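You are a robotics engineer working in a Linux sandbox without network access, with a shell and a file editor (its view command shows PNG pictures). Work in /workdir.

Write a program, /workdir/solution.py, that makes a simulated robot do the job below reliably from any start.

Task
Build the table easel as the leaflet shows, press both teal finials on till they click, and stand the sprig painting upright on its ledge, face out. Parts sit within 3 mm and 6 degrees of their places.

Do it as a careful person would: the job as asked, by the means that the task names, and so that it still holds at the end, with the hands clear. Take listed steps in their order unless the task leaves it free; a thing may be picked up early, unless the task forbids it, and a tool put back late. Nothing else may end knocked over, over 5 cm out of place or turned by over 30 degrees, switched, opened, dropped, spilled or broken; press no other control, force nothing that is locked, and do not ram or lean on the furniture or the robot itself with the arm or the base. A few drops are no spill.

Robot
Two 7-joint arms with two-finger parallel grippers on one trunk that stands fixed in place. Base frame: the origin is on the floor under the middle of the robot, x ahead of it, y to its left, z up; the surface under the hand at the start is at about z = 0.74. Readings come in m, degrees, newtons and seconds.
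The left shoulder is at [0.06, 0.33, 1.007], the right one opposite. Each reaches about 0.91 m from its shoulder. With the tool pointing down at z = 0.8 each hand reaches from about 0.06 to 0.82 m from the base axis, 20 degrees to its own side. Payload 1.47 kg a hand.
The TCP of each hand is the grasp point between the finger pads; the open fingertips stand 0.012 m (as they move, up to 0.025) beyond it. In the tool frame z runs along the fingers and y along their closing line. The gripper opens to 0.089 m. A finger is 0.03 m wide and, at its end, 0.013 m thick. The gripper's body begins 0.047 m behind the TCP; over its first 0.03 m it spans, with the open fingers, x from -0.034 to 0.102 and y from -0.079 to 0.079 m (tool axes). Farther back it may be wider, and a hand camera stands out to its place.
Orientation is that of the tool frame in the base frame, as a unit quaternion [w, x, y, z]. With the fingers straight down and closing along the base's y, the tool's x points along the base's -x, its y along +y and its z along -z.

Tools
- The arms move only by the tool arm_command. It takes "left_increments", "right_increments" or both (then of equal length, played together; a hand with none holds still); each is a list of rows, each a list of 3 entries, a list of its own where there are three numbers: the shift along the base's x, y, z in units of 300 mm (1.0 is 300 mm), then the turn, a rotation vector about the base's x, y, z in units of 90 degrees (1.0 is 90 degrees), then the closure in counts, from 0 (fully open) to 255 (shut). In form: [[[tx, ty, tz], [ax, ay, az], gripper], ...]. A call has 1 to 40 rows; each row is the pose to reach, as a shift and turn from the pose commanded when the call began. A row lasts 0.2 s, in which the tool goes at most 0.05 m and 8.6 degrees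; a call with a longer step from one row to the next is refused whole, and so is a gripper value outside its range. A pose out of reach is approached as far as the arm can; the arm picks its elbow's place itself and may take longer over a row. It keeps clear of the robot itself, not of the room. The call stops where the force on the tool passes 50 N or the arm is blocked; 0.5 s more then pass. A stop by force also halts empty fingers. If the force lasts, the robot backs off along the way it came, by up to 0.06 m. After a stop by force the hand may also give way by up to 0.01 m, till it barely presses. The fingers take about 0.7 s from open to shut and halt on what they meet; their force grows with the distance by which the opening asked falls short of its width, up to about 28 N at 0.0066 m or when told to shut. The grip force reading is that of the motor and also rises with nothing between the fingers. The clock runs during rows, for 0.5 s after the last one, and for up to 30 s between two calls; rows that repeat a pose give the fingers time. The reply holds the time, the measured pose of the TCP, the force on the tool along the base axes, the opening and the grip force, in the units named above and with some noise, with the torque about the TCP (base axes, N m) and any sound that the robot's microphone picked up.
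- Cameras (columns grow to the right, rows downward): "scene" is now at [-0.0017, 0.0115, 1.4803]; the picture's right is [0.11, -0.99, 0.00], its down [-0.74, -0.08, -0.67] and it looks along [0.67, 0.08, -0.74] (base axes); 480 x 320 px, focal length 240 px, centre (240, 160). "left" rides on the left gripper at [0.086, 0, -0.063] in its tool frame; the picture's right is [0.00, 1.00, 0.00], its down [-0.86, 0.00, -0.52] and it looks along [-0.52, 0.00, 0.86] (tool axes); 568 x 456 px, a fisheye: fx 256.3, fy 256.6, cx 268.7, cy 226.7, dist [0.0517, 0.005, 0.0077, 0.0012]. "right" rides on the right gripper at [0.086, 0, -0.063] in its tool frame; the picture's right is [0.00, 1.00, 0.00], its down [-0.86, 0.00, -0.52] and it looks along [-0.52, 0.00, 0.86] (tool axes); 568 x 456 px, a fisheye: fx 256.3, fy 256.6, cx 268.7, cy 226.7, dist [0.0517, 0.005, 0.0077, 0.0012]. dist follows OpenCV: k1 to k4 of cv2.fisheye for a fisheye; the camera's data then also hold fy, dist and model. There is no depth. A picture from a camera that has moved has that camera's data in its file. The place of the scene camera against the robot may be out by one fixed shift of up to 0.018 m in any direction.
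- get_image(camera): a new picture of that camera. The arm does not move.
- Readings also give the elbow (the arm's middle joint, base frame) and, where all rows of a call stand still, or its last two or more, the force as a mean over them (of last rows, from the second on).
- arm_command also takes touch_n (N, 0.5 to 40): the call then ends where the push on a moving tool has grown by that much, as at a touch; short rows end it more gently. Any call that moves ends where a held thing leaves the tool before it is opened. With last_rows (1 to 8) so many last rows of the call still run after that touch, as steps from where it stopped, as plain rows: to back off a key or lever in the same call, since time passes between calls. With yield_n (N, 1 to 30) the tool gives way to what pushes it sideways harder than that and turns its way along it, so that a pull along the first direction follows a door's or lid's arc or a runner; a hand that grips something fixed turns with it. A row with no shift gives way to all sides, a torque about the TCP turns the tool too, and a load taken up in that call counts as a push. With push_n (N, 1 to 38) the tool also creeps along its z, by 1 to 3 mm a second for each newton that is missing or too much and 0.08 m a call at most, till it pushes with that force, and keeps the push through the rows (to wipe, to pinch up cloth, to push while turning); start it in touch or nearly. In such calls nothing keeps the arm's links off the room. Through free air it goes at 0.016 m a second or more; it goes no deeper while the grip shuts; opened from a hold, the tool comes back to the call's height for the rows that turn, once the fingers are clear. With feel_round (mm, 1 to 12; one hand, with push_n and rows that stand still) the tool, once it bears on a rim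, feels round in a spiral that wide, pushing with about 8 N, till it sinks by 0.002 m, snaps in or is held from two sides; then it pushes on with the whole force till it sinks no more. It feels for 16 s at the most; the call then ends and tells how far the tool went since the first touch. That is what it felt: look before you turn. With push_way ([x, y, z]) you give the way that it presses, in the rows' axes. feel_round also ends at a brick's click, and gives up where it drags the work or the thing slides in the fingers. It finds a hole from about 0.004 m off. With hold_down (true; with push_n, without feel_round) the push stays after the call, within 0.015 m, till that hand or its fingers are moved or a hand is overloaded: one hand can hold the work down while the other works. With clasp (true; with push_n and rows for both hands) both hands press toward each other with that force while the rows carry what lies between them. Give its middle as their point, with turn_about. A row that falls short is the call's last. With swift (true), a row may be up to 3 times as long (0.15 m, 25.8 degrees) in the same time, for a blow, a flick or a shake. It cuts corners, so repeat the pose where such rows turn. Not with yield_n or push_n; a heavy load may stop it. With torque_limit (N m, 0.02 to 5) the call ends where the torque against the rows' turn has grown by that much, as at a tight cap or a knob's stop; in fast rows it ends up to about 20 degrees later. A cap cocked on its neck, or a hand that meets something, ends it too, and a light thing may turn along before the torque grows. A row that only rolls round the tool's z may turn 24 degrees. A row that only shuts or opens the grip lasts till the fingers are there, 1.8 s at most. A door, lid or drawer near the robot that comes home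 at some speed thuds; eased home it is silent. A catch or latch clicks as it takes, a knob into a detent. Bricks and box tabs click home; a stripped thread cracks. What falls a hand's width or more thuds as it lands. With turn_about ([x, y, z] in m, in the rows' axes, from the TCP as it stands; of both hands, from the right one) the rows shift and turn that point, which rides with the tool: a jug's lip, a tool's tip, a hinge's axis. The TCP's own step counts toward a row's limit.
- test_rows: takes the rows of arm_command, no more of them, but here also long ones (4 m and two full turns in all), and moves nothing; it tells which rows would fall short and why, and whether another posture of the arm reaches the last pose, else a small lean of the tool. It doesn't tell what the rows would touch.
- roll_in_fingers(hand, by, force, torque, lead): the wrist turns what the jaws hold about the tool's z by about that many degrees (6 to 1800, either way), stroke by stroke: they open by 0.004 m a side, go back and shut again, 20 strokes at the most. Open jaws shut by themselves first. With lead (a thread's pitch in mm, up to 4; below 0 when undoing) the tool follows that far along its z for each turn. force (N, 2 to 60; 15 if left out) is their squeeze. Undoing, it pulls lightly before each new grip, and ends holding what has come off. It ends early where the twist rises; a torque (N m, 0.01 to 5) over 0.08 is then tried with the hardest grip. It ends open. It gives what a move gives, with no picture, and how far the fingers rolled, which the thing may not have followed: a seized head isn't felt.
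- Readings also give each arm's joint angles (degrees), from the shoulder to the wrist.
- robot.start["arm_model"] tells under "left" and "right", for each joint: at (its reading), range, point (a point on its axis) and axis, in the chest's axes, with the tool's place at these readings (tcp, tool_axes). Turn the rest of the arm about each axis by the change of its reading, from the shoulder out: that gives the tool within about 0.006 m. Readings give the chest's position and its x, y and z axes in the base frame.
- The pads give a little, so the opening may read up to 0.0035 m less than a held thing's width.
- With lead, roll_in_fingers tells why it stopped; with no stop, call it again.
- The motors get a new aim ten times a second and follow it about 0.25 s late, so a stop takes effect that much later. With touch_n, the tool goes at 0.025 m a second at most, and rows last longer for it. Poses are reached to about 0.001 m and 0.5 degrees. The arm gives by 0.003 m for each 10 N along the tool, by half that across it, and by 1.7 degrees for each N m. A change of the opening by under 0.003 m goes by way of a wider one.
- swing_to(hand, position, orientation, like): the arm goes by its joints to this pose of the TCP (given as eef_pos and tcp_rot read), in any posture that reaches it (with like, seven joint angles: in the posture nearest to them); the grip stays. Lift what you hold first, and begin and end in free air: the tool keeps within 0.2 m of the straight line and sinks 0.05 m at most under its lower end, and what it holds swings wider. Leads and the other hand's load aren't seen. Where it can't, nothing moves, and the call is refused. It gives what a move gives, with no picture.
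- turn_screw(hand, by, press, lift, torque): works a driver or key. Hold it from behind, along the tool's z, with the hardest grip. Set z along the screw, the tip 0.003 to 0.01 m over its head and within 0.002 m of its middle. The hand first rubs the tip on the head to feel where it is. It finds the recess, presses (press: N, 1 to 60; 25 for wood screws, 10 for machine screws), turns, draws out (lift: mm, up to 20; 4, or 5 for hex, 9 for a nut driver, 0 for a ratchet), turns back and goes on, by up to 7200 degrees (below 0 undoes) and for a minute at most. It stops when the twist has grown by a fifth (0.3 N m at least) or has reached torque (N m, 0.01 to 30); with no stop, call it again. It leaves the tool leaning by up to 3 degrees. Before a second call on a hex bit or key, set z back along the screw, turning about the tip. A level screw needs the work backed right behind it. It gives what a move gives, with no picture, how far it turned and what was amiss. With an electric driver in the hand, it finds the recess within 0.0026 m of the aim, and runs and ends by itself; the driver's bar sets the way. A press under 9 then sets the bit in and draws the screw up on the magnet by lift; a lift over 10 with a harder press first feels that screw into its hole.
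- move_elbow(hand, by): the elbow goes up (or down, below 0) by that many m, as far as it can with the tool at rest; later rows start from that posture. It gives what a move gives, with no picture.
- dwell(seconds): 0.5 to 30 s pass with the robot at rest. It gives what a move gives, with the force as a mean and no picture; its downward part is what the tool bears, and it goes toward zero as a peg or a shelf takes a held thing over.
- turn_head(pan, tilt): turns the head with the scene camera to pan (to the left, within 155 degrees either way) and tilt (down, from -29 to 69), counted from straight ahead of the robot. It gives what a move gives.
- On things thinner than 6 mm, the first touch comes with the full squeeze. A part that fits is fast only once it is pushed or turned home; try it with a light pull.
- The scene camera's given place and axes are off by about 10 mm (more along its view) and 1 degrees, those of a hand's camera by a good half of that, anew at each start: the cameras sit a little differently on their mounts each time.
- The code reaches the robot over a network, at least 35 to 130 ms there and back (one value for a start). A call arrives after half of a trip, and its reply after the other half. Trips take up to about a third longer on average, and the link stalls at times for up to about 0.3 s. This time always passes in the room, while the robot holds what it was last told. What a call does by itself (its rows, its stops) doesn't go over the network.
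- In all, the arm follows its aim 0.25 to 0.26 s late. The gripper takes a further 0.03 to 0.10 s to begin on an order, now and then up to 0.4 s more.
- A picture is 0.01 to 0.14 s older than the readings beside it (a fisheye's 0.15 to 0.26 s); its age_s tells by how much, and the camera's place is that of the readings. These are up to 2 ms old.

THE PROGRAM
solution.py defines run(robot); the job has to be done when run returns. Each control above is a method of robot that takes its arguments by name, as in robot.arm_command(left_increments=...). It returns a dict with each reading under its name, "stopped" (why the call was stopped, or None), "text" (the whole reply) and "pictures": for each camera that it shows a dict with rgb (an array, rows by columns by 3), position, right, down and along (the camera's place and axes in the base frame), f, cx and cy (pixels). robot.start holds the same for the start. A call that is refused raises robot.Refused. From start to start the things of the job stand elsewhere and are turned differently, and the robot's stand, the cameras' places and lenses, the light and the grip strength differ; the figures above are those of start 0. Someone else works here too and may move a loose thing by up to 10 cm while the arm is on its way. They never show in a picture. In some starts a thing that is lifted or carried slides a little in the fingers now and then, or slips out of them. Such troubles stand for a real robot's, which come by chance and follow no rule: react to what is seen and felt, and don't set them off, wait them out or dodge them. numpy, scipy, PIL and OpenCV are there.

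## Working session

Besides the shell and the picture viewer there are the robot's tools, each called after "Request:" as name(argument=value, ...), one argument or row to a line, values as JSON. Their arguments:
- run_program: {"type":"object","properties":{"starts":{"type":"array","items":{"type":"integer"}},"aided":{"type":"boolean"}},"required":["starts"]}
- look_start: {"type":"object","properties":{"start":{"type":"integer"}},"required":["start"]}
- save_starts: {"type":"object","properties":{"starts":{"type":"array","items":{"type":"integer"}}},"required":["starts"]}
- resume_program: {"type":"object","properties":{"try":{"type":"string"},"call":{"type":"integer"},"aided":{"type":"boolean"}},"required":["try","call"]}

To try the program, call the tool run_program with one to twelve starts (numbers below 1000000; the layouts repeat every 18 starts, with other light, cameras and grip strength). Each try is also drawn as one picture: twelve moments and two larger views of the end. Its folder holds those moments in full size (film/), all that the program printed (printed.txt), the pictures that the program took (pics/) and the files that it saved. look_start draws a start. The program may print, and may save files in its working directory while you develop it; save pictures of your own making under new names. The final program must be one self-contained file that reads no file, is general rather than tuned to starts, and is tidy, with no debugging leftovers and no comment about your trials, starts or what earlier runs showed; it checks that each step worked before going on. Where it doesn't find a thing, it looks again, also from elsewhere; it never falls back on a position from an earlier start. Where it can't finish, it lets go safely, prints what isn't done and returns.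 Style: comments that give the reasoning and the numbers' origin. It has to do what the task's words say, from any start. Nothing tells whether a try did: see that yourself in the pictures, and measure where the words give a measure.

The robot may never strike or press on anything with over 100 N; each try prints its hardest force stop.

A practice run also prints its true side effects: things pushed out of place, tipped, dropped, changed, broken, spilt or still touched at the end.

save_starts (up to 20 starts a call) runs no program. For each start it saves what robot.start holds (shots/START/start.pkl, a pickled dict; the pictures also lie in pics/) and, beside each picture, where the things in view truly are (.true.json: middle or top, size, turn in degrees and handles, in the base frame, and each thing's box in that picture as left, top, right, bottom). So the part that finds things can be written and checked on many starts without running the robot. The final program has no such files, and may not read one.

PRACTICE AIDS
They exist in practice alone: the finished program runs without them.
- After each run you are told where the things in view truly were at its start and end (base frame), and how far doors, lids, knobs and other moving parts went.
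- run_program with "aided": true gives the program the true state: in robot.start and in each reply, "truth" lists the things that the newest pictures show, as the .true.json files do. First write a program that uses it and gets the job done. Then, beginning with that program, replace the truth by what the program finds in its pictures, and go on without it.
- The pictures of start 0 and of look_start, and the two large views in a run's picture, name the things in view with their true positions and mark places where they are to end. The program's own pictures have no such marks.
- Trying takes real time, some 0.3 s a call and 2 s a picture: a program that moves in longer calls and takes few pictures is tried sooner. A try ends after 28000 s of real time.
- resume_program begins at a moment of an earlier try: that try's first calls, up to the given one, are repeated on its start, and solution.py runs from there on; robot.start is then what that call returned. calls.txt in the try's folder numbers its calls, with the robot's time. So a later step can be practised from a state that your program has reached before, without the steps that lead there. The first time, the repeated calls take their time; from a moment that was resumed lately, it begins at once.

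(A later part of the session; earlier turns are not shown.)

```bash
cd /workdir; cat src/g_job.py
```

```text
# ---------------------------------------------------------------- the job

TABLE_HEIGHT = 0.74   # as the task gives it; the board is 6 mm thick
# Poses for an overview, for the left hand: x and y from the board's middle, then turns about z, x and y.
# The mount can only be told from views that are turned and tilted against each other.
OVERVIEW = [(-0.06, 0.33, 0, 0, -22), (-0.07, 0.26, 80, 0, 0), (-0.13, 0.3, -80, 15, 0), (-0.14, 0.14, -140, 0, -5),
            (-0.08, 0.04, -70, 0, -20), (-0.07, 0.06, 0, -20, 0), (-0.1, 0.2, 20, 25, 10)]
HOVER = 0.022   # a part is carried to this far over where it engages: it may have slid down in the fingers on the way
# Where to aim (x and y in mm, turn) if a part does not go in: as measured, twice, then round about, in steps
# as wide as the play of a tab in its slot.
NUDGES = [(0, 0, 0), (0, 0, 0), (-1.1, 0, 0), (1.1, 0, 0), (0, 1, 0), (0, -1, 0), (0, 0, 1.5), (0, 0, -1.5),
          (2.2, 0, 0), (-2.2, 0, 0)]


class Moved(Trouble):
    """A part was not where it had been seen; nothing has been touched."""
    patience = 6


class Cramped(Trouble):
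    """A part could not be taken where it lay and was pushed aside, which may have moved others too."""
    patience = 14


class Missing(Trouble):
    """A search of the whole table has not found a part."""
    patience = 1


class Load:
    """The part that a hand holds, with its pose in the tool frame."""

    def __init__(self, part, hold):
        self.part, self.arm, self.width, self.mishaps = part, hold.arm, hold.grasp.width, 0
        # While it is raised, a scooped edge slides some way down the sloping finger.
        self.pose = shift(0, 0, 0.014 * bool(hold.lead_in[1:])) @ inverse(hold.grasp.pose)

    @property
    def place(self):
        return self.arm.tool @ self.pose

    @property
    def grasp(self):
        return Grasp(inverse(self.pose), self.width, 0)

    def height(self, goal):
        return (apply(self.place, self.part.shape.middle) - apply(goal, self.part.shape.middle))[2]

    def is_held(self):
        return abs(self.arm.opening - self.width + MM) < max(3.5 * MM, 0.15 * self.width)   # the pads give a little


class Job:
    def __init__(self, robot):
        self.robot, self.readings = robot, dict(robot.start)
        self.arms = [Arm(robot, self.readings, name) for name in ("left", "right")]
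        self.world = self.load = None
        self.attempt = None        # the part, arm and grasp of the move that is under way
        self.busy = self.arms[0]   # the arm that was used last; the other one is at rest

    # ------------------------------------------------------------ getting about and looking

    def unfold(self, arm):
        """From the start pose to the rest pose, high over everything, with the wrist unwound."""
        up = arm.aim.copy()
        up[0, 3], up[2, 3] = min(up[0, 3], 0.4), arm.rest[2, 3]
        roll = np.degrees(arm.joints[6]) * np.sign(arm.chain.forward(arm.joints)[2][6, 2])
        arm.travel(up, up @ turn(Z, roll / 2), up @ turn(Z, roll), arm.rest)
        arm.swing(arm.rest)

    def way_to(self, arm, goal):
        points, load = hand_at(arm.opening).skin, self.load
        if load:
            points = np.vstack([points, apply(load.pose, load.part.shape.skin)])
        poses = route(self.world, arm.chain, arm.aim, goal, points, load and load.part)
        if not poses:
            raise Trouble(f"the {arm.name} arm has no clear way")
        return poses

    def park(self, arm):
        if distance(arm.aim, arm.rest) > 0.01:
            try:
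                arm.travel(*self.way_to(arm, arm.rest))
            except Trouble:   # feel the way up and toward the shoulder, high enough for the arm to swing
                inward = unit((arm.chain.shoulder - arm.aim[:3, 3]) * (1, 1, 0))
                raised = shift(0, 0, 0.04) @ arm.aim
                arm.move(raised, shift(0.08 * inward + (arm.rest - raised)[2, 3] * Z) @ raised, step=5 * MM, touch_n=8)
                if arm.tool[2, 3] < arm.rest[2, 3] - 0.07:
                    raise
                arm.swing(arm.rest)
        if arm.twist() > 17 or arm.strained:
            arm.swing(arm.rest)

    def go(self, arm, goal):
        # The robot lets the elbow drift; ways are planned for the plain posture, so that is taken again in time.
        if arm is not self.busy or not self.load and (arm.twist() > 50 or arm.strained):
            self.park(self.busy)
            self.busy = arm
        try:
            poses = self.way_to(arm, goal)
        except Trouble:
            if self.load:
                raise
            self.park(arm)
            poses = self.way_to(arm, goal)
        arm.travel(*poses, step=0.03 if self.load else 0.045)

    def find_board(self):
        ground = ground_grid((0.15, -0.75), (1.0, 0.75), Sweep.STEP) + (TABLE_HEIGHT + 6 * MM) * Z
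        for pan, down in ((4, 52), (-10, 46), (18, 46), (4, 62)):
            self.robot.turn_head(pan=pan, tilt=down)
            self.robot.dwell(seconds=0.5)
            board = Sweep([View(self.robot.get_image(camera="scene")["pictures"]["scene"])], ground).board()
            if board is not None:
                return board
        raise Trouble("the blue board is nowhere to be seen")

    def overview(self, arm, offset=(0, 0)):
        """Pictures of an arm's half of the table, from over the tallest part."""
        views, s = [], arm.sign
        for x, y, yaw, roll, pitch in OVERVIEW:
            T = arm.chain.within_reach(self.world.board @ shift(x + offset[0], s * (y + offset[1]), 0.255) @ turn(X, s * roll)
                                       @ turn(Y, pitch) @ turn(Z, s * yaw) @ FINGERS_DOWN)
            if T is not None:
                self.go(arm, T)
                arm.grip(FULL_OPENING)
                views.append(arm.look())
        return views

    def survey(self):
        """Calibrate both hand cameras, then measure the board and find the parts."""
        for arm in self.arms:
            self.unfold(arm)
        world = self.world = World(self.find_board())
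        own = {arm: [] for arm in self.arms}
        for arm in self.arms:
            for offset in ((0, 0), (-0.04, -0.05)):
                own[arm] += self.overview(arm, offset)
                arm.mount, quality = calibrate(own[arm], world.board[2, 3])
                if quality > 0.45:
                    break
        views = sum(own.values(), [])
        if not world.follow_board(views, 28):
            raise Trouble("the hand cameras do not find the board")
        fixed = BOARD.at(world.board)
        kept = [(part.shape, locate(part.shape, world.board @ part.home, views, fixed, (2, 2, 0.5, 0.1, 0.1, 1)))
                for part in world.parts if part.home is not None]
        for arm in self.arms:
            arm.mount = recalibrate(own[arm], [(shape, fit.pose) for shape, fit in kept if fit.support > 0.4], fixed)
        world.follow_board(views, 2)
        world.table = world.board
        world.search(world.parts, views)
        world.picture = world.hues(world.board @ PAINTING_BLOCK, views)

    def views_of(self, point, count):
        """Close pictures of a place from several sides, with the open hand as low as is safe."""
        arm = min(self.arms, key=lambda arm: np.linalg.norm(point - arm.chain.shoulder) - 0.12 * (arm is self.busy))
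        solids, skin, views = self.world.obstacles(), hand_at(FULL_OPENING).skin, []
        x, y, _ = point - arm.chain.shoulder
        for yaw in np.degrees(np.arctan2(y, x)) + arm.sign * np.array([125, -125, 0, 65, -65]):
            # 40 mm to the camera's far side of the TCP, a thing is in the middle of the picture and clear of the fingers.
            poses = (arm.chain.within_reach(level(point + height * Z, yaw) @ shift(0.04, 0, 0) @ FINGERS_DOWN)
                     for height in np.arange(0.1, 0.31, 0.025))
            T = next((T for T in poses if T is not None and clearance(apply(T, skin), solids, 0.04) >= 0.03), None)
            if T is not None and len(views) < count:
                self.go(arm, T)
                arm.grip(FULL_OPENING)
                views.append(arm.look())
        return views

    def find(self, part):
        """Make sure where and how a loose part lies: at its place, near it, or anywhere on the table."""
        world = self.world
        for offset in (None, (0, 0), (-0.06, 0.06)):
            if offset is not None:
                views = [view for arm in sorted(self.arms, key=lambda arm: arm is not self.busy)
                         for view in self.overview(arm, offset)]
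                world.search(world.lost(), views)
            for _ in range(2):
                known = part.last if part.pose is None else part.pose
                if known is None:
                    break
                middle = apply(known, part.shape.middle)
                views = self.views_of(world.ground(middle), 3 if part.pose is None or part.shape is PAINTING else 2)
                if part.pose is not None and world.confirm(part, part.pose, views):
                    return
                world.put(part, None)
                world.search([part], views, middle)
                if part.pose is None:
                    break
        part.last = None
        raise Missing(f"the {part.name} cannot be found")

    # ------------------------------------------------------------ picking

    def sight(self, part, hold):
        """Look at the part under the hand and fit the grasp to where it is now."""
        before = part.pose
        view = hold.arm.look()
        if not (self.world.follow(part, [view]) if part.sure else self.world.confirm(part, before, [view])):
            self.world.put(part, None)
            raise Moved(f"the {part.name} is gone")
        self.world.watch(view, part)
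        if np.any(np.array(misfit(part.shape, part.pose, before)) > (5 * MM, 5)):
            raise Moved(f"the {part.name} does not lie as it was seen before")
        now = min((part.pose @ S for S in SYMMETRIES[part.shape]), key=lambda T: angle_between(T, before))
        hold.part_pose = now @ inverse(before) @ hold.part_pose

    def grasp(self, part, hold):
        arm, self.attempt = hold.arm, (part, hold.arm, hold.grasp)
        self.go(arm, hold.outside)
        arm.grip(hold.opening)
        self.sight(part, hold)
        arm.travel(hold.outside, step=0.02)
        try:
            arm.creep(hold.entry)
            self.sight(part, hold)
            arm.settle(hold.entry, 0.9 * MM)
            self.world.put(part, None)
            if hold.lead_in[1:]:
                arm.travel(*(T @ hold.tool for T in hold.lead_in[1:]), step=5 * MM)
            arm.grip(0)
            load = Load(part, hold)
            if not load.is_held():
                arm.grip(hold.opening)
                raise Trouble(f"the fingers missed the {part.name}")
        except Trouble:
            arm.travel(*(T @ hold.tool for T in hold.lead_in[-2::-1]), hold.outside, step=0.015)
            raise
        self.load, part.held, arm.heard = load, True, ""

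    def pick(self, part, hold):
        self.grasp(part, hold)
        hold.arm.creep(shift(0, 0, LIFT) @ hold.arm.aim)

    # ------------------------------------------------------------ placing

    def measure(self, on_base):
        """See how the part sits in the fingers and, in the same picture, where the easel is."""
        load, world = self.load, self.world
        view, shape = load.arm.look(), load.part.shape
        if not load.is_held():
            raise Trouble(f"the {shape.name} slipped out")
        # The pads fix it across their faces; along them it may have slid or swung.
        twist = 6 if load.width > 0.035 else 0.7   # on the side's tapered flanks the pads fix less
        near, far = (0.7, 0.4, 0.7, 0.5, 0.7, 0.5), (6, 0.5, 9, twist, 10, twist)
        frame = view.tool
        if shape is PAINTING:   # edge-on, a swing can hardly be told from a slide; it hangs plumb, so take the slide
            far, frame = (1.5, 0.5, 9, 0.7, 0.7, 0.7), frame @ turn(Y, np.degrees(np.arctan2(-frame[2, 0], -frame[2, 2])))
        fit = track(shape, load.place, [view], world.solids(), near, far, frame)
        if fit.support < FOUND - 0.1:
            raise Trouble(f"the {shape.name} cannot be made out in the fingers")
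        if shape is not PAINTING or distance(fit.pose, load.place) > 3 * MM:   # less would be the fit's own error
            load.pose = inverse(view.tool) @ fit.pose
        if on_base and not world.follow(world.base, [view], shape.at(fit.pose)):
            raise Trouble("the easel is not where it was")

    def align(self, goal, gap, on_base):
        """Hold the part at a gap over its goal, until a new picture asks for hardly any change."""
        load = self.load
        for _ in range(4):
            target = shift(0, 0, gap) @ goal() @ inverse(load.pose)
            load.arm.creep(target)
            self.measure(on_base)
            if np.all(np.array(misfit(load.part.shape, target @ load.pose, shift(0, 0, gap) @ goal())) < (2 * MM, 2)):
                return

    def lower(self, give, entry, on_base):
        """Carry the part over its place and let it down by touch until it is in. Returns its hold there."""
        load, world, arm = self.load, self.world, self.load.arm
        anchor = (lambda: world.base.pose) if on_base else (lambda: world.board)
        place, nudge = inverse(anchor()) @ give.part_pose, NUDGES[0]
        gap = entry + 5 * MM if entry else HOVER   # with nothing to go into, the way down needs no aim

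        def goal():
            return anchor() @ level(place[:3, 3] + np.r_[nudge[:2], 0] * MM, nudge[2]) @ pose(place[:3, :3])

        self.go(arm, shift(0, 0, entry + HOVER) @ goal() @ inverse(load.pose))
        self.measure(on_base)
        for nudge in NUDGES:
            give = Spot(world, load.part, goal(), entry + 0.01, strict=False).test(arm, load.grasp, goal(), 0)
            if give.cost == np.inf:
                raise Trouble(f"the {load.part.name} has slid so that the hand has no room")
            self.align(goal, gap, on_base)
            arm.settle(shift(0, 0, gap - MM) @ goal() @ inverse(load.pose), 0.6 * MM, load.pose[:3, 3])
            arm.feel(shift(0, 0, -load.height(goal()) - 9 * MM) @ arm.aim, 5)
            if "snap" in arm.heard or not entry:
                return give
            if abs(load.height(goal())) > 2 * MM:
                self.measure(on_base)
            # A hidden slide blurs the painting's height, and only the lip, a whole entry up, could hold it back.
            if abs(load.height(goal())) < entry * (0.75 if load.part.shape is PAINTING else 0.5):
                return give
            arm.creep(shift(0, 0, max(gap - load.height(goal()), 3 * MM)) @ arm.aim)
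        raise Trouble(f"the {load.part.name} does not go into its place")

    def press(self, step):
        """Push a finial home, harder each time, until it clicks."""
        load, arm = self.load, self.load.arm
        for force in (8, 14, 20):
            if "snap" not in arm.heard:
                arm.feel(shift(0, 0, -10 * MM) @ arm.aim, force, step=MM)
        # After a touch the arm backs off a little and draws the side up by the finial: set it down again.
        arm.travel(shift(0, 0, -np.clip(load.height(self.world.base.pose @ step.final), 0, 0.01)) @ arm.aim, step=2 * MM)
        if "snap" not in arm.heard:   # then it was on already, or it stands beside its peg
            self.measure(on_base=True)
            if misfit(FINIAL, load.place, self.world.base.pose @ step.final)[0] > 3 * MM:
                raise Trouble("the finial does not click")

    def tip_back(self):
        """Let the upright painting go and ease its top back between the loose fingers.

        The rail is in the way of leaning it in the grip. It passes its tipping point at 7 degrees and then
        lies on the rear pad, which goes back as far as the rail allows.
        """
        load, base = self.load, self.world.base.pose
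        arm, play = load.arm, 3 * MM
        top = apply(load.place, (0, 0, PAINTING.corners[:, 2].max()))
        load.part.last, load.part.held, self.load = load.place, False, None
        arm.grip(load.width + 2 * play)
        tips = apply(arm.aim, hand_at(load.width + 2 * play).corners)[:, 2].min()
        raised = shift(0, 0, top[2] - 7 * MM - tips) @ arm.aim
        pad = apply(inverse(base) @ arm.tool, (0, 0, tip_reach(load.width)))[0] + load.width / 2 + play
        room = RAIL.corners[:, 0].min() + TOP_PEG[0] * MM - 13 * MM - 3 * MM - pad
        arm.travel(raised, step=0.005)
        arm.feel(shift(base[:3, 0] * room) @ raised, 5)
        arm.travel(shift(0, 0, 0.012) @ arm.aim, step=0.002)

    def release(self, opening, back):
        """Open and back off along the fingers. Until it is seen again, the part counts as lost."""
        arm = self.busy
        if self.load:
            self.load.part.last, self.load.part.held, self.load = self.load.place, False, None
            arm.grip(opening)
        arm.travel(arm.aim @ shift(0, 0, -back), step=0.012)

    def set_down(self, give=None):
        """Put the held part down at a free place. One that is let go past its tipping point stays lost."""
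        world, load, shape = self.world, self.load, self.load.part.shape
        if give is None:
            holds = (Spot(world, load.part, T, strict=False).best(load.arm, load.grasp)
                     for T in itertools.islice(world.stages(load.part, load.place, RESTS[shape]), 150))
            give = next((hold for hold in holds if hold.cost < np.inf), None)
            if give is None:
                return self.let_go()
        in_block = shape is SIDE and any(distance(give.part_pose, T) < MM for T in world.blocks())
        give = self.lower(give, STEPS[0].entry if in_block else 0, on_base=False)
        load.arm.grip(load.width + 4 * MM)   # it rights itself between the loose fingers
        self.release(give.opening, give.back)
        if min(tilt(give.part_pose @ S @ inverse(rest)) for S in SYMMETRIES[shape] for rest in RESTS[shape]) < 5 or in_block:
            world.put(load.part, give.part_pose)

    def let_go(self):
        """The last resort: lower the load as it hangs, over a free place if there is a way, till it touches."""
        world, load, arm = self.world, self.load, self.load.arm
        points = np.vstack([apply(load.place, load.part.shape.skin), apply(arm.aim, hand_at(arm.opening).skin)])
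        foot = np.r_[apply(load.place, load.part.shape.middle)[:2], points[:, 2].min()]
        spots = apply(world.board, ground_grid((-0.09, -0.3), (0.1, 0.31), 0.03).reshape(-1, 3))
        free = [spot for spot in spots if arm.chain.natural(shift(spot - foot) @ arm.aim, strict=False) is not None]
        with contextlib.suppress(Trouble, ValueError):
            spot = max(free, key=lambda spot: clearance(points + spot - foot, world.solids(), 0.05)
                       - 0.03 * np.linalg.norm(spot - foot))
            self.go(arm, shift(spot - foot + 0.03 * Z) @ arm.aim)
        arm.move(shift(0, 0, -0.25) @ arm.aim, step=4 * MM, touch_n=3)
        self.release(arm.opening + 0.012, 0.05)

    def push(self, hold, way, length):
        """Push a part along with shut fingers, no harder than the loose base and board stand."""
        arm = hold.arm
        self.go(arm, hold.outside)
        arm.grip(0)
        if not arm.feel(hold.tool, 5, step=5 * MM):
            arm.settle(hold.tool, 0.6 * MM)
            arm.feel(shift(way * (SHOVE_GAP + length)) @ arm.aim, 6, step=2 * MM if length < 0.02 else 4 * MM)
        clear = shift(-way * 4 * MM) @ arm.aim
        arm.travel(clear, clear @ shift(0, 0, -hold.back), step=0.01)

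    def dislodge(self, part):
        """Push a part that no grasp fits into the open, or the flat painting on toward where it can be scooped up."""
        world, spot, skin = self.world, Spot(self.world, part, part.pose), apply(part.pose, part.shape.skin)

        def pusher(way, length, facing):
            hold = shove(self.arms, spot, contact(skin, way, facing), way, length, facing, SHOVE_LEANS)
            return hold and route(world, hold.arm.chain, hold.arm.rest, hold.outside, hand_at(0).skin) and hold

        def pushes():
            options = list(itertools.product(self.arms, MAKESHIFTS[PAINTING]))
            for way, length, facing, end in world.slides(pusher) if lies_flat(part) else ():
                if Scoop(world, part, end).usable(options, 1):
                    yield from ((way, min(length, most), facing) for most in (0.2, 0.1, 0.05, 0.02))
            yield from ((way, length, way) for way, length in world.escapes(part)[:40])

        for way, length, facing in pushes():
            hold = pusher(way, length, facing)
            if hold:
                self.push(hold, way, length)
                world.put(part, shift(way * length) @ part.pose)
                world.put(part, None)
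                raise Cramped(f"the {part.name} had to be pushed")
        raise Trouble(f"the {part.name} cannot be taken where it lies")

    def centre(self, part):
        """Nothing guides the painting along the ledge: ease it to the middle, by its edge and low, lest it tip."""
        offset = apply(part.seat, PAINTING.middle)[1]
        way = -np.sign(offset) * self.world.base.pose[:3, 1]
        edge = apply(part.pose, (0, np.sign(offset) * 51 * MM, 25 * MM))
        leans = [(20, 0), (30, 0), (40, 0)]
        hold = shove(self.arms, Spot(self.world, part, part.pose), edge, way, abs(offset), way, leans, overlap=0.025)
        if hold is None:
            raise Trouble("there is no room to push the painting to the middle")
        self.push(hold, way, abs(offset))
        self.world.adopt(part, part.step, self.world.base.pose @ part.step.final)

    # ------------------------------------------------------------ the steps

    def plan(self, part, options, start, end):
        """The best holds for taking a part from one spot to another for which there are also ways, or None."""
        for _ in range(6):
            holds = transfer(options, start, end)
            if holds is None or passable(self.world, part, *holds, end.rise):
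                return holds
        return None

    def regrasp(self, part, end):
        """Lay a part down in between, where and how it can be taken for its place, or at least is nearer to that."""
        world, shape = self.world, part.shape
        start = (Scoop if lies_flat(part) else Spot)(world, part, part.pose)
        firm = list(itertools.product(self.arms, GRASPS[shape]))
        every = firm + list(itertools.product(self.arms, MAKESHIFTS[shape]))
        usable, number = start.usable(every), rest_number(shape, part.pose)
        tipped = TIPPED.get((shape, number))

        def stages(*rests):
            return [Spot(world, part, T) for T in itertools.islice(world.stages(part, part.pose, rests), 80 * bool(usable))]

        def ready(stage):
            return tipped is not None or transfer(firm, stage, end)

        goals = stages(RESTS[shape][0] if tipped is None else tipped)
        halts = stages(*[RESTS[shape][0] @ flip for flip in FLIPS] if shape is PAINTING else [RESTS[shape][number]])
        best_goals = functools.cache(lambda: list(itertools.islice(filter(ready, goals), 8)))
        for options, leads_on in ((goals, ready), (halts * (tipped is None), ready),
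                                  (halts, lambda stage: any(transfer(every, stage, goal) for goal in best_goals())),
                                  (halts * lies_flat(part), lambda stage: True)):
            for stage in options:
                holds = transfer(usable, start, stage) and leads_on(stage) and self.plan(part, usable, start, stage)
                if holds:
                    self.pick(part, holds[0])
                    return self.set_down(holds[1])
        self.dislodge(part)

    def do(self, step):
        """Do a step, or bring its part nearer to where that can be done."""
        world = self.world
        goal = world.base.pose @ step.place
        part = min((part for part in world.parts if part.shape is step.shape and part.step is None),
                   key=lambda part: np.inf if part.pose is None else distance(part.pose, goal))
        if part.pose is None or part.shape is PAINTING and not part.sure:
            self.find(part)
        if part.shape is not FINIAL and world.adopt(part, step, part.pose):
            return
        end = Spot(world, part, goal, step.entry + HOVER)
        firm = list(itertools.product(self.arms, GRASPS[part.shape]))
        if not end.usable(firm, 1):
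            raise Trouble(f"no hand has room to put the {part.name} in")
        holds = self.plan(part, firm, Spot(world, part, part.pose), end)
        if holds is None:
            return self.regrasp(part, end)
        take, give = holds
        if part.shape is FINIAL and np.all(np.array(misfit(FINIAL, part.pose, goal)) < (6 * MM, 10)):
            self.grasp(part, take)   # it is on its peg and may be fast: press, don't lift
        else:
            self.pick(part, take)
            give = self.lower(give, step.entry, on_base=True)
        if step.shape is FINIAL:
            self.press(step)
        elif step.shape is PAINTING:
            self.tip_back()
        self.release(give.opening, give.back)
        world.adopt(part, step, world.base.pose @ step.final)
        views = [take.arm.look()]
        if not (world.follow(world.base, views) and world.review(views, [part])):
            self.audit()

    def audit(self):
        """Look the easel over from all sides; what is not in its place counts as open again."""
        world, base = self.world, self.world.base
        views = []
        for _ in range(2):
            if base.pose is None:
                self.find(base)
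            views = self.views_of(apply(base.pose, (0, 0, 0.05)), 3)
            if world.follow(base, views):
                world.review(views, world.built(), strike=True)
                return views
            world.put(base, None)
        raise Trouble("the easel cannot be made out")

    def empty_hand(self):
        """Get rid of the load after a trouble: by plan at first, and more plainly each time that this fails."""
        load, arm = self.load, self.load.arm
        load.mishaps += 1
        if arm.opening < 3 * MM or "snap" in arm.heard or load.mishaps > 2:
            self.release(arm.opening + 0.012, 0.0 if arm.opening < 3 * MM else 0.04)
        elif load.is_held() and load.mishaps == 1:
            self.measure(on_base=False)
            self.set_down()
        else:
            self.let_go()

    def recover(self):
        """Whatever went wrong, get the hand empty and see where everything is, before anything else is moved."""
        if self.load:
            self.empty_hand()
        self.world.follow_board(self.audit(), 10)   # it lies loose on the table
        for part in self.world.lost():
            if part.last is not None:
                with contextlib.suppress(Missing):   # it is looked for again when its step comes
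                    self.find(part)

    def build(self):
        world, troubles = self.world, []
        shaken, checked = world.base.pose is None, False
        for _ in range(90):
            try:
                if shaken:
                    self.recover()
                    shaken = False
                elif world.open_steps():
                    checked = False
                    self.do(world.open_steps()[0])
                elif not checked:
                    self.audit()
                    checked = True
                elif abs(apply(world.painting.seat, PAINTING.middle)[1]) > 1.8 * MM:
                    checked = False
                    self.centre(world.painting)
                else:
                    return
            except Exception as trouble:   # also a fit that an odd picture makes fail: a new look may mend that
                troubles.append((len(world.built()), str(trouble)))
                if troubles.count(troubles[-1]) > getattr(trouble, "patience", 2):
                    raise
                print(f"Trying again: {trouble}.")
                if not isinstance(trouble, Moved):
                    shaken = True
                    if self.attempt:
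                        self.attempt[0].failures[self.attempt[1:]] += 1
            self.attempt = None

    def finish(self):
        """Leave the hands empty and clear of the work."""
        while self.load:
                self.empty_hand()
            self.park(self.busy)


def run(robot):
    job = Job(robot)
    try:
        job.survey()
        job.build()
    except Exception as trouble:
        print(f"Stopped: {trouble}.")
    if job.world:
        job.finish()
    missing = [step.name for step in (job.world.open_steps() if job.world else STEPS)]
    print("Not done: " + ", ".join(missing) + "." if missing else "The easel is built and the painting stands on it.")
```

```bash
cd /workdir; cat src/f_plan.py
```

```text
# ---------------------------------------------------------------- grasps and ways

class Grasp:
    """The tool's pose in a part's frame, the width that it holds, and a cost for a less sure hold."""

    def __init__(self, T, width, cost):
        self.pose, self.width, self.cost = T, width, cost


def pinches(point, axis, down, width, below, leans, cost=0.0, offset=8):
    """Grasps that close along axis on a point, leaning about that axis from the direction down.

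    The pads' lowest corner comes to lie below the point by below; a leaning pad takes the point
    toward that corner by up to offset. Sizes in mm; a pad is 30 wide.
    """
    grasps = []
    for lean in leans:
        aside, angle = offset * np.clip(lean / 30, -1, 1), np.radians(lean)
        depth = (below - 15 * abs(np.sin(angle)) + aside * np.sin(angle)) / np.cos(angle)
        T = shift(np.array(point) * MM) @ turn(axis, lean) @ pose(np.transpose([np.cross(axis, down), axis, down]))
        T = T @ shift(aside * MM, 0, depth * MM - tip_reach(width * MM))
        grasps += [Grasp(T @ turn(Z, half), width * MM, cost + abs(lean) / 60) for half in (0, 180)]
    return grasps


LEANS = (0, 12, -12, 24, -24, 36, -36)
STEEP = LEANS + (48, -48, 58, -58)
DEPTHS = ((5, 0), (-0.5, 3))   # tips 2.5 mm over the ground, or, less sure, high enough to stand over the board's edge
LIFT = 0.03   # a part is first lifted straight up by this much: out of its block, or off what it lies on
SHOVE_GAP = 6 * MM   # fingers that are to push a part come down this far beside it
SHOVE_LEANS = sorted(itertools.product((0, 22, -22, 45, -45), repeat=2), key=lambda pair: np.hypot(*pair))[:-4]
FINIAL_BULGE = (0, 0, 15.5)

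# Grasps that are firm enough to build a part in.
GRASPS = {
    # On the long peg's axis, deep enough to hold the plate and leave the peg clear of the palm.
    # Lying flat, it is taken across its flanks, square to the line that halves their taper, by a hand that
    # leans toward the top: leaning as far the other way then stands it up.
    SIDE: (pinches((24, 0, 135), Y, -Z, 12, 22, LEANS[:5])
           + [grasp for face in (1, -1) for z, cost in ((100, 2), (75, 2), (50, 2.3), (125, 3))
              for grasp in pinches((19.4 + 0.093 * (z - 100), 0, z), apply(turn(Y, 5.2), X), -face * Y,
                                   44 - 0.335 * (z - 100), 3.5, face * np.array([0, 30, 38, 45, 52, 60]), cost)]),
    # In the middle, where the hand passes between the sides, or at an end, outside them.
    LEDGE: [grasp for y in (0, 64, -64) for below, cost in DEPTHS
            for grasp in pinches((-3.5, y, 7.5), X, -Z, 27, below, LEANS, cost + abs(y) / 32)],
    RAIL: [grasp for y in (0, 24, -24, 48, -48) for below, cost in DEPTHS
           for grasp in pinches((0, y, 7.5), X, -Z, 24, below, LEANS, cost + abs(y) / 30)],
    FINIAL: pinches(FINIAL_BULGE, Y, -Z, 23, 10, LEANS) + pinches(FINIAL_BULGE, Y, -Z, 23, 7.5, LEANS[:5], 1),
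    # By the top edge only, so that the rear finger stays under the rail.
    PAINTING: pinches((0, 0, 95), X, -Z, 12, 11, LEANS[:3])}

# Grasps that only serve to lay a part down another way or elsewhere. A bar on its flank or its back is held
# by its upper half, so that it touches down before the leaning fingers do.
LYING = inverse(RESTS[FINIAL][1])[:3, :3] @ -Z   # down, as a lying finial has it
ASKEW = turn(Y, 6)[:3, :3]   # an overturned ledge lies aslant: pads quite flush with it would meet the ground
MAKESHIFTS = {
    # On one of its edges, or leaning on something: by the plate, from all round.
    SIDE: [grasp for x, z, leans in ((24, 135, (36, 48, 60, 75, 90, 110)), (24, 135, (-36, -48, -60, -75, -90, -110)),
                                     (4, 70, (-30, -45, -60, -75, -90, -110, -130)), (30, 70, (30, 45, 60, 75, 90, 110, 130)))
           for lean in leans for grasp in pinches((x, 0, z), Y, apply(turn(Y, lean), -Z), 12, 12, [0])],
    # By any edge; near a corner, a hand that leans first one way and then the other turns it by a quarter.
    PAINTING: [Grasp(flip @ grasp.pose, grasp.width, grasp.cost) for flip in FLIPS[::2]
               for y, leans in ((0, (0, 25, -25, 45, -45)), (30, (0, -25, -45)), (-30, (0, 25, 45)))
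               for grasp in pinches((0.5, y, 95), X, -Z, 12, 24, leans, abs(y) / 60)],
    LEDGE: [grasp for y in (0, 32, -32, 60, -60)
            for x, z, axis, down, width in ((-3.5, 32 / 3, X, -Z, 27), (-11, 10.5, Z, X, 21), (4, 6, Z, -X, 12),
                                            (-3.5, -0.5, ASKEW @ X, ASKEW @ Z, 27.5))
            for grasp in pinches((x, y, z), axis, down, width, 6, LEANS, abs(y) / 30)],
    RAIL: [grasp for y in (0, 24, -24, 48, -48) for grasp in pinches((-7, y, 6), Z, X, 12, 6, LEANS, abs(y) / 30)],
    # From lying to upright the hand leans both ways, so first one corner of the pads and then the other
    # is the lowest: the offsets share the room under the bulge between them.
    FINIAL: (pinches(FINIAL_BULGE, Y, LYING, 23, 9, LEANS) + pinches(FINIAL_BULGE, Y, LYING, 23, 4, LEANS[:5], 1)
             + pinches(FINIAL_BULGE, Y, Z, 23, 5.5, STEEP) + pinches(FINIAL_BULGE, Y, -Z, 23, 10, STEEP[7:])
             + pinches((0, 0, 11.5), Z, X, 23, 3.5, (0, 15, -15, 30, -30, 45, -45), 1)   # by its two ends
             + [grasp for lean, offset in ((25, -0.6), (32, 1.2), (40, 3), (48, 4.9), (55, 6.5))
                for grasp in pinches(FINIAL_BULGE, Y, LYING, 23, 10.2, [lean], 0, offset)])}


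class Hold:
    """A grasp on a part at one place: the part's pose and the tool's, the opening to come and go with, the cost."""

    def __init__(self, arm, grasp, part_pose, opening=0.0, back=0.0, cost=np.inf):
        self.arm, self.grasp, self.part_pose = arm, grasp, part_pose
        self.opening, self.back, self.cost = opening, back, cost
        self.lead_in = [np.eye(4)]   # shifts from the tool's pose by which the open fingers get there

    @property
    def tool(self):
        return self.part_pose @ self.grasp.pose

    @property
    def entry(self):
        return self.lead_in[0] @ self.tool

    @property
    def outside(self):
        return self.entry @ shift(0, 0, -self.back)


class Spot:
    """A part at a pose, and how each grasp of each arm would do there."""
    STEEPEST = 62   # degrees of lean beyond which the wrist comes too near the table

    def __init__(self, world, part, T, rise=LIFT, strict=True):
        """Plans are strict, to leave room and reach for a slide in the fingers; a grasp already made is not."""
        self.shape, self.pose, self.rise, self.strict, self.known = part.shape, T, rise, strict, {}
        self.solids, self.slabs, self.failures = world.solids(part), world.slabs(), part.failures

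    def poses(self, grasp):
        return [self.pose @ S for S in SYMMETRIES[self.shape]]

    def ways(self, arm, grasp):
        """The like ways round to take a grasp, cheapest first: the tool upright and the wrist mid-range."""
        if (arm, grasp) not in self.known:
            ways = []
            for T in self.poses(grasp):
                tool = T @ grasp.pose
                lean = 180 - tilt(tool)
                if lean < self.STEEPEST:
                    ways.append([lean / 25 + (arm.chain.roll(tool) / 2.6) ** 4, T, None])
            self.known[arm, grasp] = sorted(ways, key=lambda way: way[0])
        return self.known[arm, grasp]

    def least(self, arm, grasp):
        return min([way[0] for way in self.ways(arm, grasp)], default=np.inf)

    def best(self, arm, grasp):
        best = Hold(arm, grasp, self.pose)
        for way in self.ways(arm, grasp):
            if way[0] < best.cost:
                way[2] = way[2] or self.test(arm, grasp, way[1], way[0])
                best = min(best, way[2], key=lambda hold: hold.cost)
        return best

    def usable(self, options, most=None):
        """Those of the options (arm, grasp) that can be taken here."""
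        return list(itertools.islice((option for option in options if self.best(*option).cost < np.inf), most))

    def test(self, arm, grasp, T, cost):
        """The hold with its cost, which is endless if the hand has no room or the arm no reach."""
        hold = Hold(arm, grasp, T)
        tool = hold.tool
        hold.back = tip_reach(grasp.width) - apply(inverse(grasp.pose), self.shape.corners)[:, 2].min() + 0.025
        # A part is let down by touch, so a hand that has one already may as well reach the ground first.
        costs, least, lowest = {}, *np.multiply((2.5, 1.2) if self.strict else (1, -3.5), MM)
        if not arm.chain.near(tool) or clearance(apply(tool, hand_at(grasp.width).corners), self.slabs) < lowest:
            return hold
        for opening, narrowness in ((grasp.width + 0.018, 0), (grasp.width + 0.008, 0.5)) if grasp.width else ((0, 0),):
            skin = hand_at(opening).skin
            fouls = self.strict and opening and clearance(apply(tool, skin), self.shape.at(T), 0.01) < 2 * MM
            room = 0 if fouls else 0.01
            for P in ([tool @ shift(0, 0, -back) for back in np.arange(0, hold.back, 0.02)]
                      + [shift(0, 0, self.rise * share) @ tool for share in (0.5, 1)]):
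                if room > least:
                    room = min(room, clearance(apply(P, skin), self.solids, 0.01))
            if room > least and clearance(apply(tool, skin), self.slabs, 0.01) > lowest:
                costs[opening] = narrowness + 2.5 * (1 - room / 0.01)
        if not costs:
            return hold
        hold.opening = min(costs, key=costs.get)
        q = arm.chain.natural(tool, self.strict)
        for P in (tool, hold.outside, shift(0, 0, self.rise) @ tool):
            q = None if q is None else arm.chain.solve(P, q, strict=self.strict)
            if q is None or arm.chain.wrist_room(q, self.solids) < (0.01 if self.strict else 0.005):
                return hold
        stretch = max(0.0, np.radians(70) - q[3])   # a nearly straight arm is less exact
        hold.cost = cost + costs[hold.opening] + 1.5 * stretch
        return hold


class Scoop(Spot):
    """The painting, lying flat. It is too wide for the fingers, but where an edge overhangs, the lower finger
    of a leaning hand can lift that edge until the painting lies between the pads."""
    STEEPEST = 72

    def raising(self, grasp, degrees):
        """The motion that lifts the grasped edge about the opposite one, and a point of that edge's underside."""
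        offset = apply(grasp.pose, (0, 0, 0.012)) - PAINTING.middle
        out = max((Y, -Y, Z, -Z), key=lambda way: way @ offset)
        down = -np.sign(self.pose[2, 0]) * X
        axis = np.cross(down, out)
        under = PAINTING.middle + 6 * MM * down + axis * (axis @ offset)
        near, far = (apply(self.pose, under + sign * 51 * MM * out) for sign in (1, -1))
        return about(far, turn(self.pose[:3, :3] @ axis, degrees)), near

    def poses(self, grasp):
        overhangs = clearance(self.raising(grasp, 0)[1] - [0.01 * Z], self.solids + self.slabs) > 5 * MM
        return [self.raising(grasp, degrees)[0] @ self.pose for degrees in (35, 45, 55) if overhangs]

    def test(self, arm, grasp, T, cost):
        angle = angle_between(self.pose, T)
        # Wide enough for the upper finger to pass over the painting while the lower one passes under it.
        opening = (0.02 + 0.026 * np.sin(np.radians(angle))) / np.cos(np.radians(angle))
        slack = (opening - grasp.width) / 2   # the last of the lift is done by the closing finger
        up, near = T[:3, 0] * np.sign(T[2, 0]), self.raising(grasp, 0)[1]
        hold = Hold(arm, grasp, T)
        lead_in = [shift(apply(self.raising(grasp, degrees)[0], near) - apply(T @ inverse(self.pose), near) + slack * up)
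                   for degrees in np.linspace(-2.5, angle - np.degrees(slack / 0.102), 8)[:-1]] + hold.lead_in
        entry = super().test(arm, Grasp(inverse(self.pose) @ lead_in[0] @ hold.tool, opening - 0.018, 0), self.pose, 0)
        if entry.cost < np.inf and entry.opening > opening - MM and clearance(apply(T, PAINTING.skin), self.solids) > -MM:
            hold = super().test(arm, grasp, T, cost + entry.cost + angle / 15)
            hold.lead_in, hold.opening, hold.back = lead_in, opening, 0.035
        return hold


def lies_flat(part):
    return part.shape is PAINTING and bool(abs(part.pose[2, 0]) > 0.8)


def transfer(options, start, end):
    """The cheapest pair of holds at two spots with one of the options (arm, grasp); None if there is none."""
    def own(arm, grasp):
        return grasp.cost + 0.8 * start.failures[arm, grasp]

    def least(option):
        return own(*option) + start.least(*option) + end.least(*option)

    best, lowest = None, np.inf
    for option in sorted(options, key=least):
        if least(option) >= lowest:
            break
        take = start.best(*option)
        if take.cost < np.inf:
            give = end.best(*option)
            if own(*option) + take.cost + give.cost < lowest:
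                best, lowest = (take, give), own(*option) + take.cost + give.cost
    return best


def contact(skin, way, facing):
    """Where fingers that come along a way, aimed at a part's middle, meet it, and how low they reach there."""
    offsets = skin - skin.mean(0)
    lane = offsets[np.abs(offsets @ np.cross(Z, way)) < 14 * MM]
    reach = (lane @ facing).min()
    heights = lane[lane @ facing < reach + 4 * MM, 2]
    return skin.mean(0) + way * reach / (way @ facing) + Z * (heights.max() - min(8 * MM, np.ptp(heights) / 2 + 3 * MM))


def shove(arms, spot, point, way, length, facing, leans, overlap=8 * MM):
    """A hold with which shut fingers that face one level way push a part by length along another, or None.

    Their lowest overlap meets the part just over a point. Leans (backwards, sideways) are tried in their order.
    """
    across, pads = np.cross(Z, facing), np.vstack([pad.skin(2 * MM) for pad in hand_at(0).solids[:2]])
    upright = pose(np.transpose([np.cross(across, -Z), across, -Z]))
    for back, aside in leans:
        holds = []
        for quarter, arm in itertools.product((0, 90, 180, 270), arms):
            tool = turn(facing, aside) @ turn(across, -back) @ upright @ turn(Z, quarter)
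            tips = apply(tool, pads)
            tips = tips[tips[:, 2] < tips[:, 2].min() + overlap]
            front = facing * (tips @ facing).max() + across * (tips @ across).mean() + Z * tips[:, 2].min()
            tool = shift(point - front) @ tool
            stroke = []
            for ahead in np.linspace(-SHOVE_GAP, length, 2 + int(length / 0.03)):
                grasp = Grasp(inverse(spot.pose) @ shift(way * ahead) @ tool, 0, 0)
                stroke.append(spot.test(arm, grasp, spot.pose, (arm.chain.roll(tool) / 2.6) ** 4 + quarter % 180 / 90))
                if stroke[-1].cost == np.inf:
                    break
            stroke[0].cost = max(hold.cost for hold in stroke)
            holds.append(stroke[0])
        best = min(holds, key=lambda hold: hold.cost)
        if best.cost < np.inf:
            return best
    return None


def route(world, chain, start, goal, points, part=None):
    """Poses by which a tool gets from start to goal with its points clear of everything but a part, or None.

    It rises, crosses and sinks, or comes in level from the front. The lowest crossing wins, since a part
    that slips then falls least.
    """
    margin = 0.02   # also covers a part that slides in the fingers on the way
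    solids = world.obstacles(part)

    def room(T):
        return clearance(apply(T, points), solids, margin)

    def clear(poses, need):
        way = along(poses, 0.012, 6)
        q = chain.natural(poses[0], strict=False)
        if q is None:   # a leaning hand's posture is more surely found from the upright end
            way, q = way[::-1], chain.natural(poses[-1], strict=False)
        for T in way:
            q = None if q is None or room(T) < need else chain.solve(T, q, strict=False)
            if q is None or chain.wrist_room(q, solids) < 0.005:
                return False
        return True

    @functools.cache
    def exit_from(end, height, front):
        """The poses that lead from the start (0) or the goal (1) into free air at a height, or None."""
        T = (start, goal)[end]
        for back, righting in itertools.product((0, 0.04, 0.08), (0, 0.6) if tilt(T) < 160 else (0,)):
            ahead = shift(-front * world.board[:3, 0]) @ T @ shift(0, 0, -back)
            above = about(ahead[:3, 3], turn(unit(np.cross(T[:3, 2], -Z)), righting * (180 - tilt(T)))) @ ahead
            if height > ahead[2, 3]:
                above = chain.within_reach(shift(0, 0, height - ahead[2, 3]) @ above)
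            need = min(2.5 * MM, room(T) - 0.7 * MM)
            if above is not None and room(above) >= margin and clear([T, ahead, above], need):
                return ahead, above
        return None

    def cost(option):
        height, detour, front = option
        first, last = (apply(inverse(world.table), T[:3, 3])[0] for T in (start, goal))
        foremost = min(last - front, (first + last - front) / 2 + detour[0])
        brink = max(TABLE_FRONT * MM + 0.13 - foremost, 0) * bool(part)   # what fell off the table would be lost
        return height + 0.35 * np.hypot(*detour) + 0.5 * front + 1.5 * brink

    floor = min(start[2, 3], goal[2, 3])
    detours = [(0.0, 0.0)] + [(x, y) for x in (-0.2, -0.1, 0, 0.1) for y in (-0.14, 0, 0.14) if x or y]
    options = itertools.product(np.arange(floor, max(floor, 1.1) + 0.01, 0.02), detours, (0, 0.04, 0.07, 0.1))
    for height, detour, front in sorted(options, key=cost):
        first, last = exit_from(0, height, 0), exit_from(1, height, front)
        if first and last:
            middle = chain.halfway(first[1], last[1])
            middle[:2, 3] += detour
            if room(middle) >= margin and clear([first[1], middle, last[1]], margin):
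                return [*first, middle, *last[::-1], goal]
    return None


def passable(world, part, take, give, rise):
    """Whether there are ways to a hold, on with the part to another, and away again. What fails is struck out."""
    arm, hand = take.arm, hand_at(take.opening).skin
    laden = np.vstack([hand, apply(inverse(take.grasp.pose), part.shape.skin)])
    for hold, *leg in ((take, arm.rest, take.outside, hand), (give, give.outside, arm.rest, hand, part),
                       (give, shift(0, 0, LIFT) @ take.tool, shift(0, 0, rise) @ give.tool, laden, part)):
        if not route(world, arm.chain, *leg):
            hold.cost = np.inf
            return False
    return True
```

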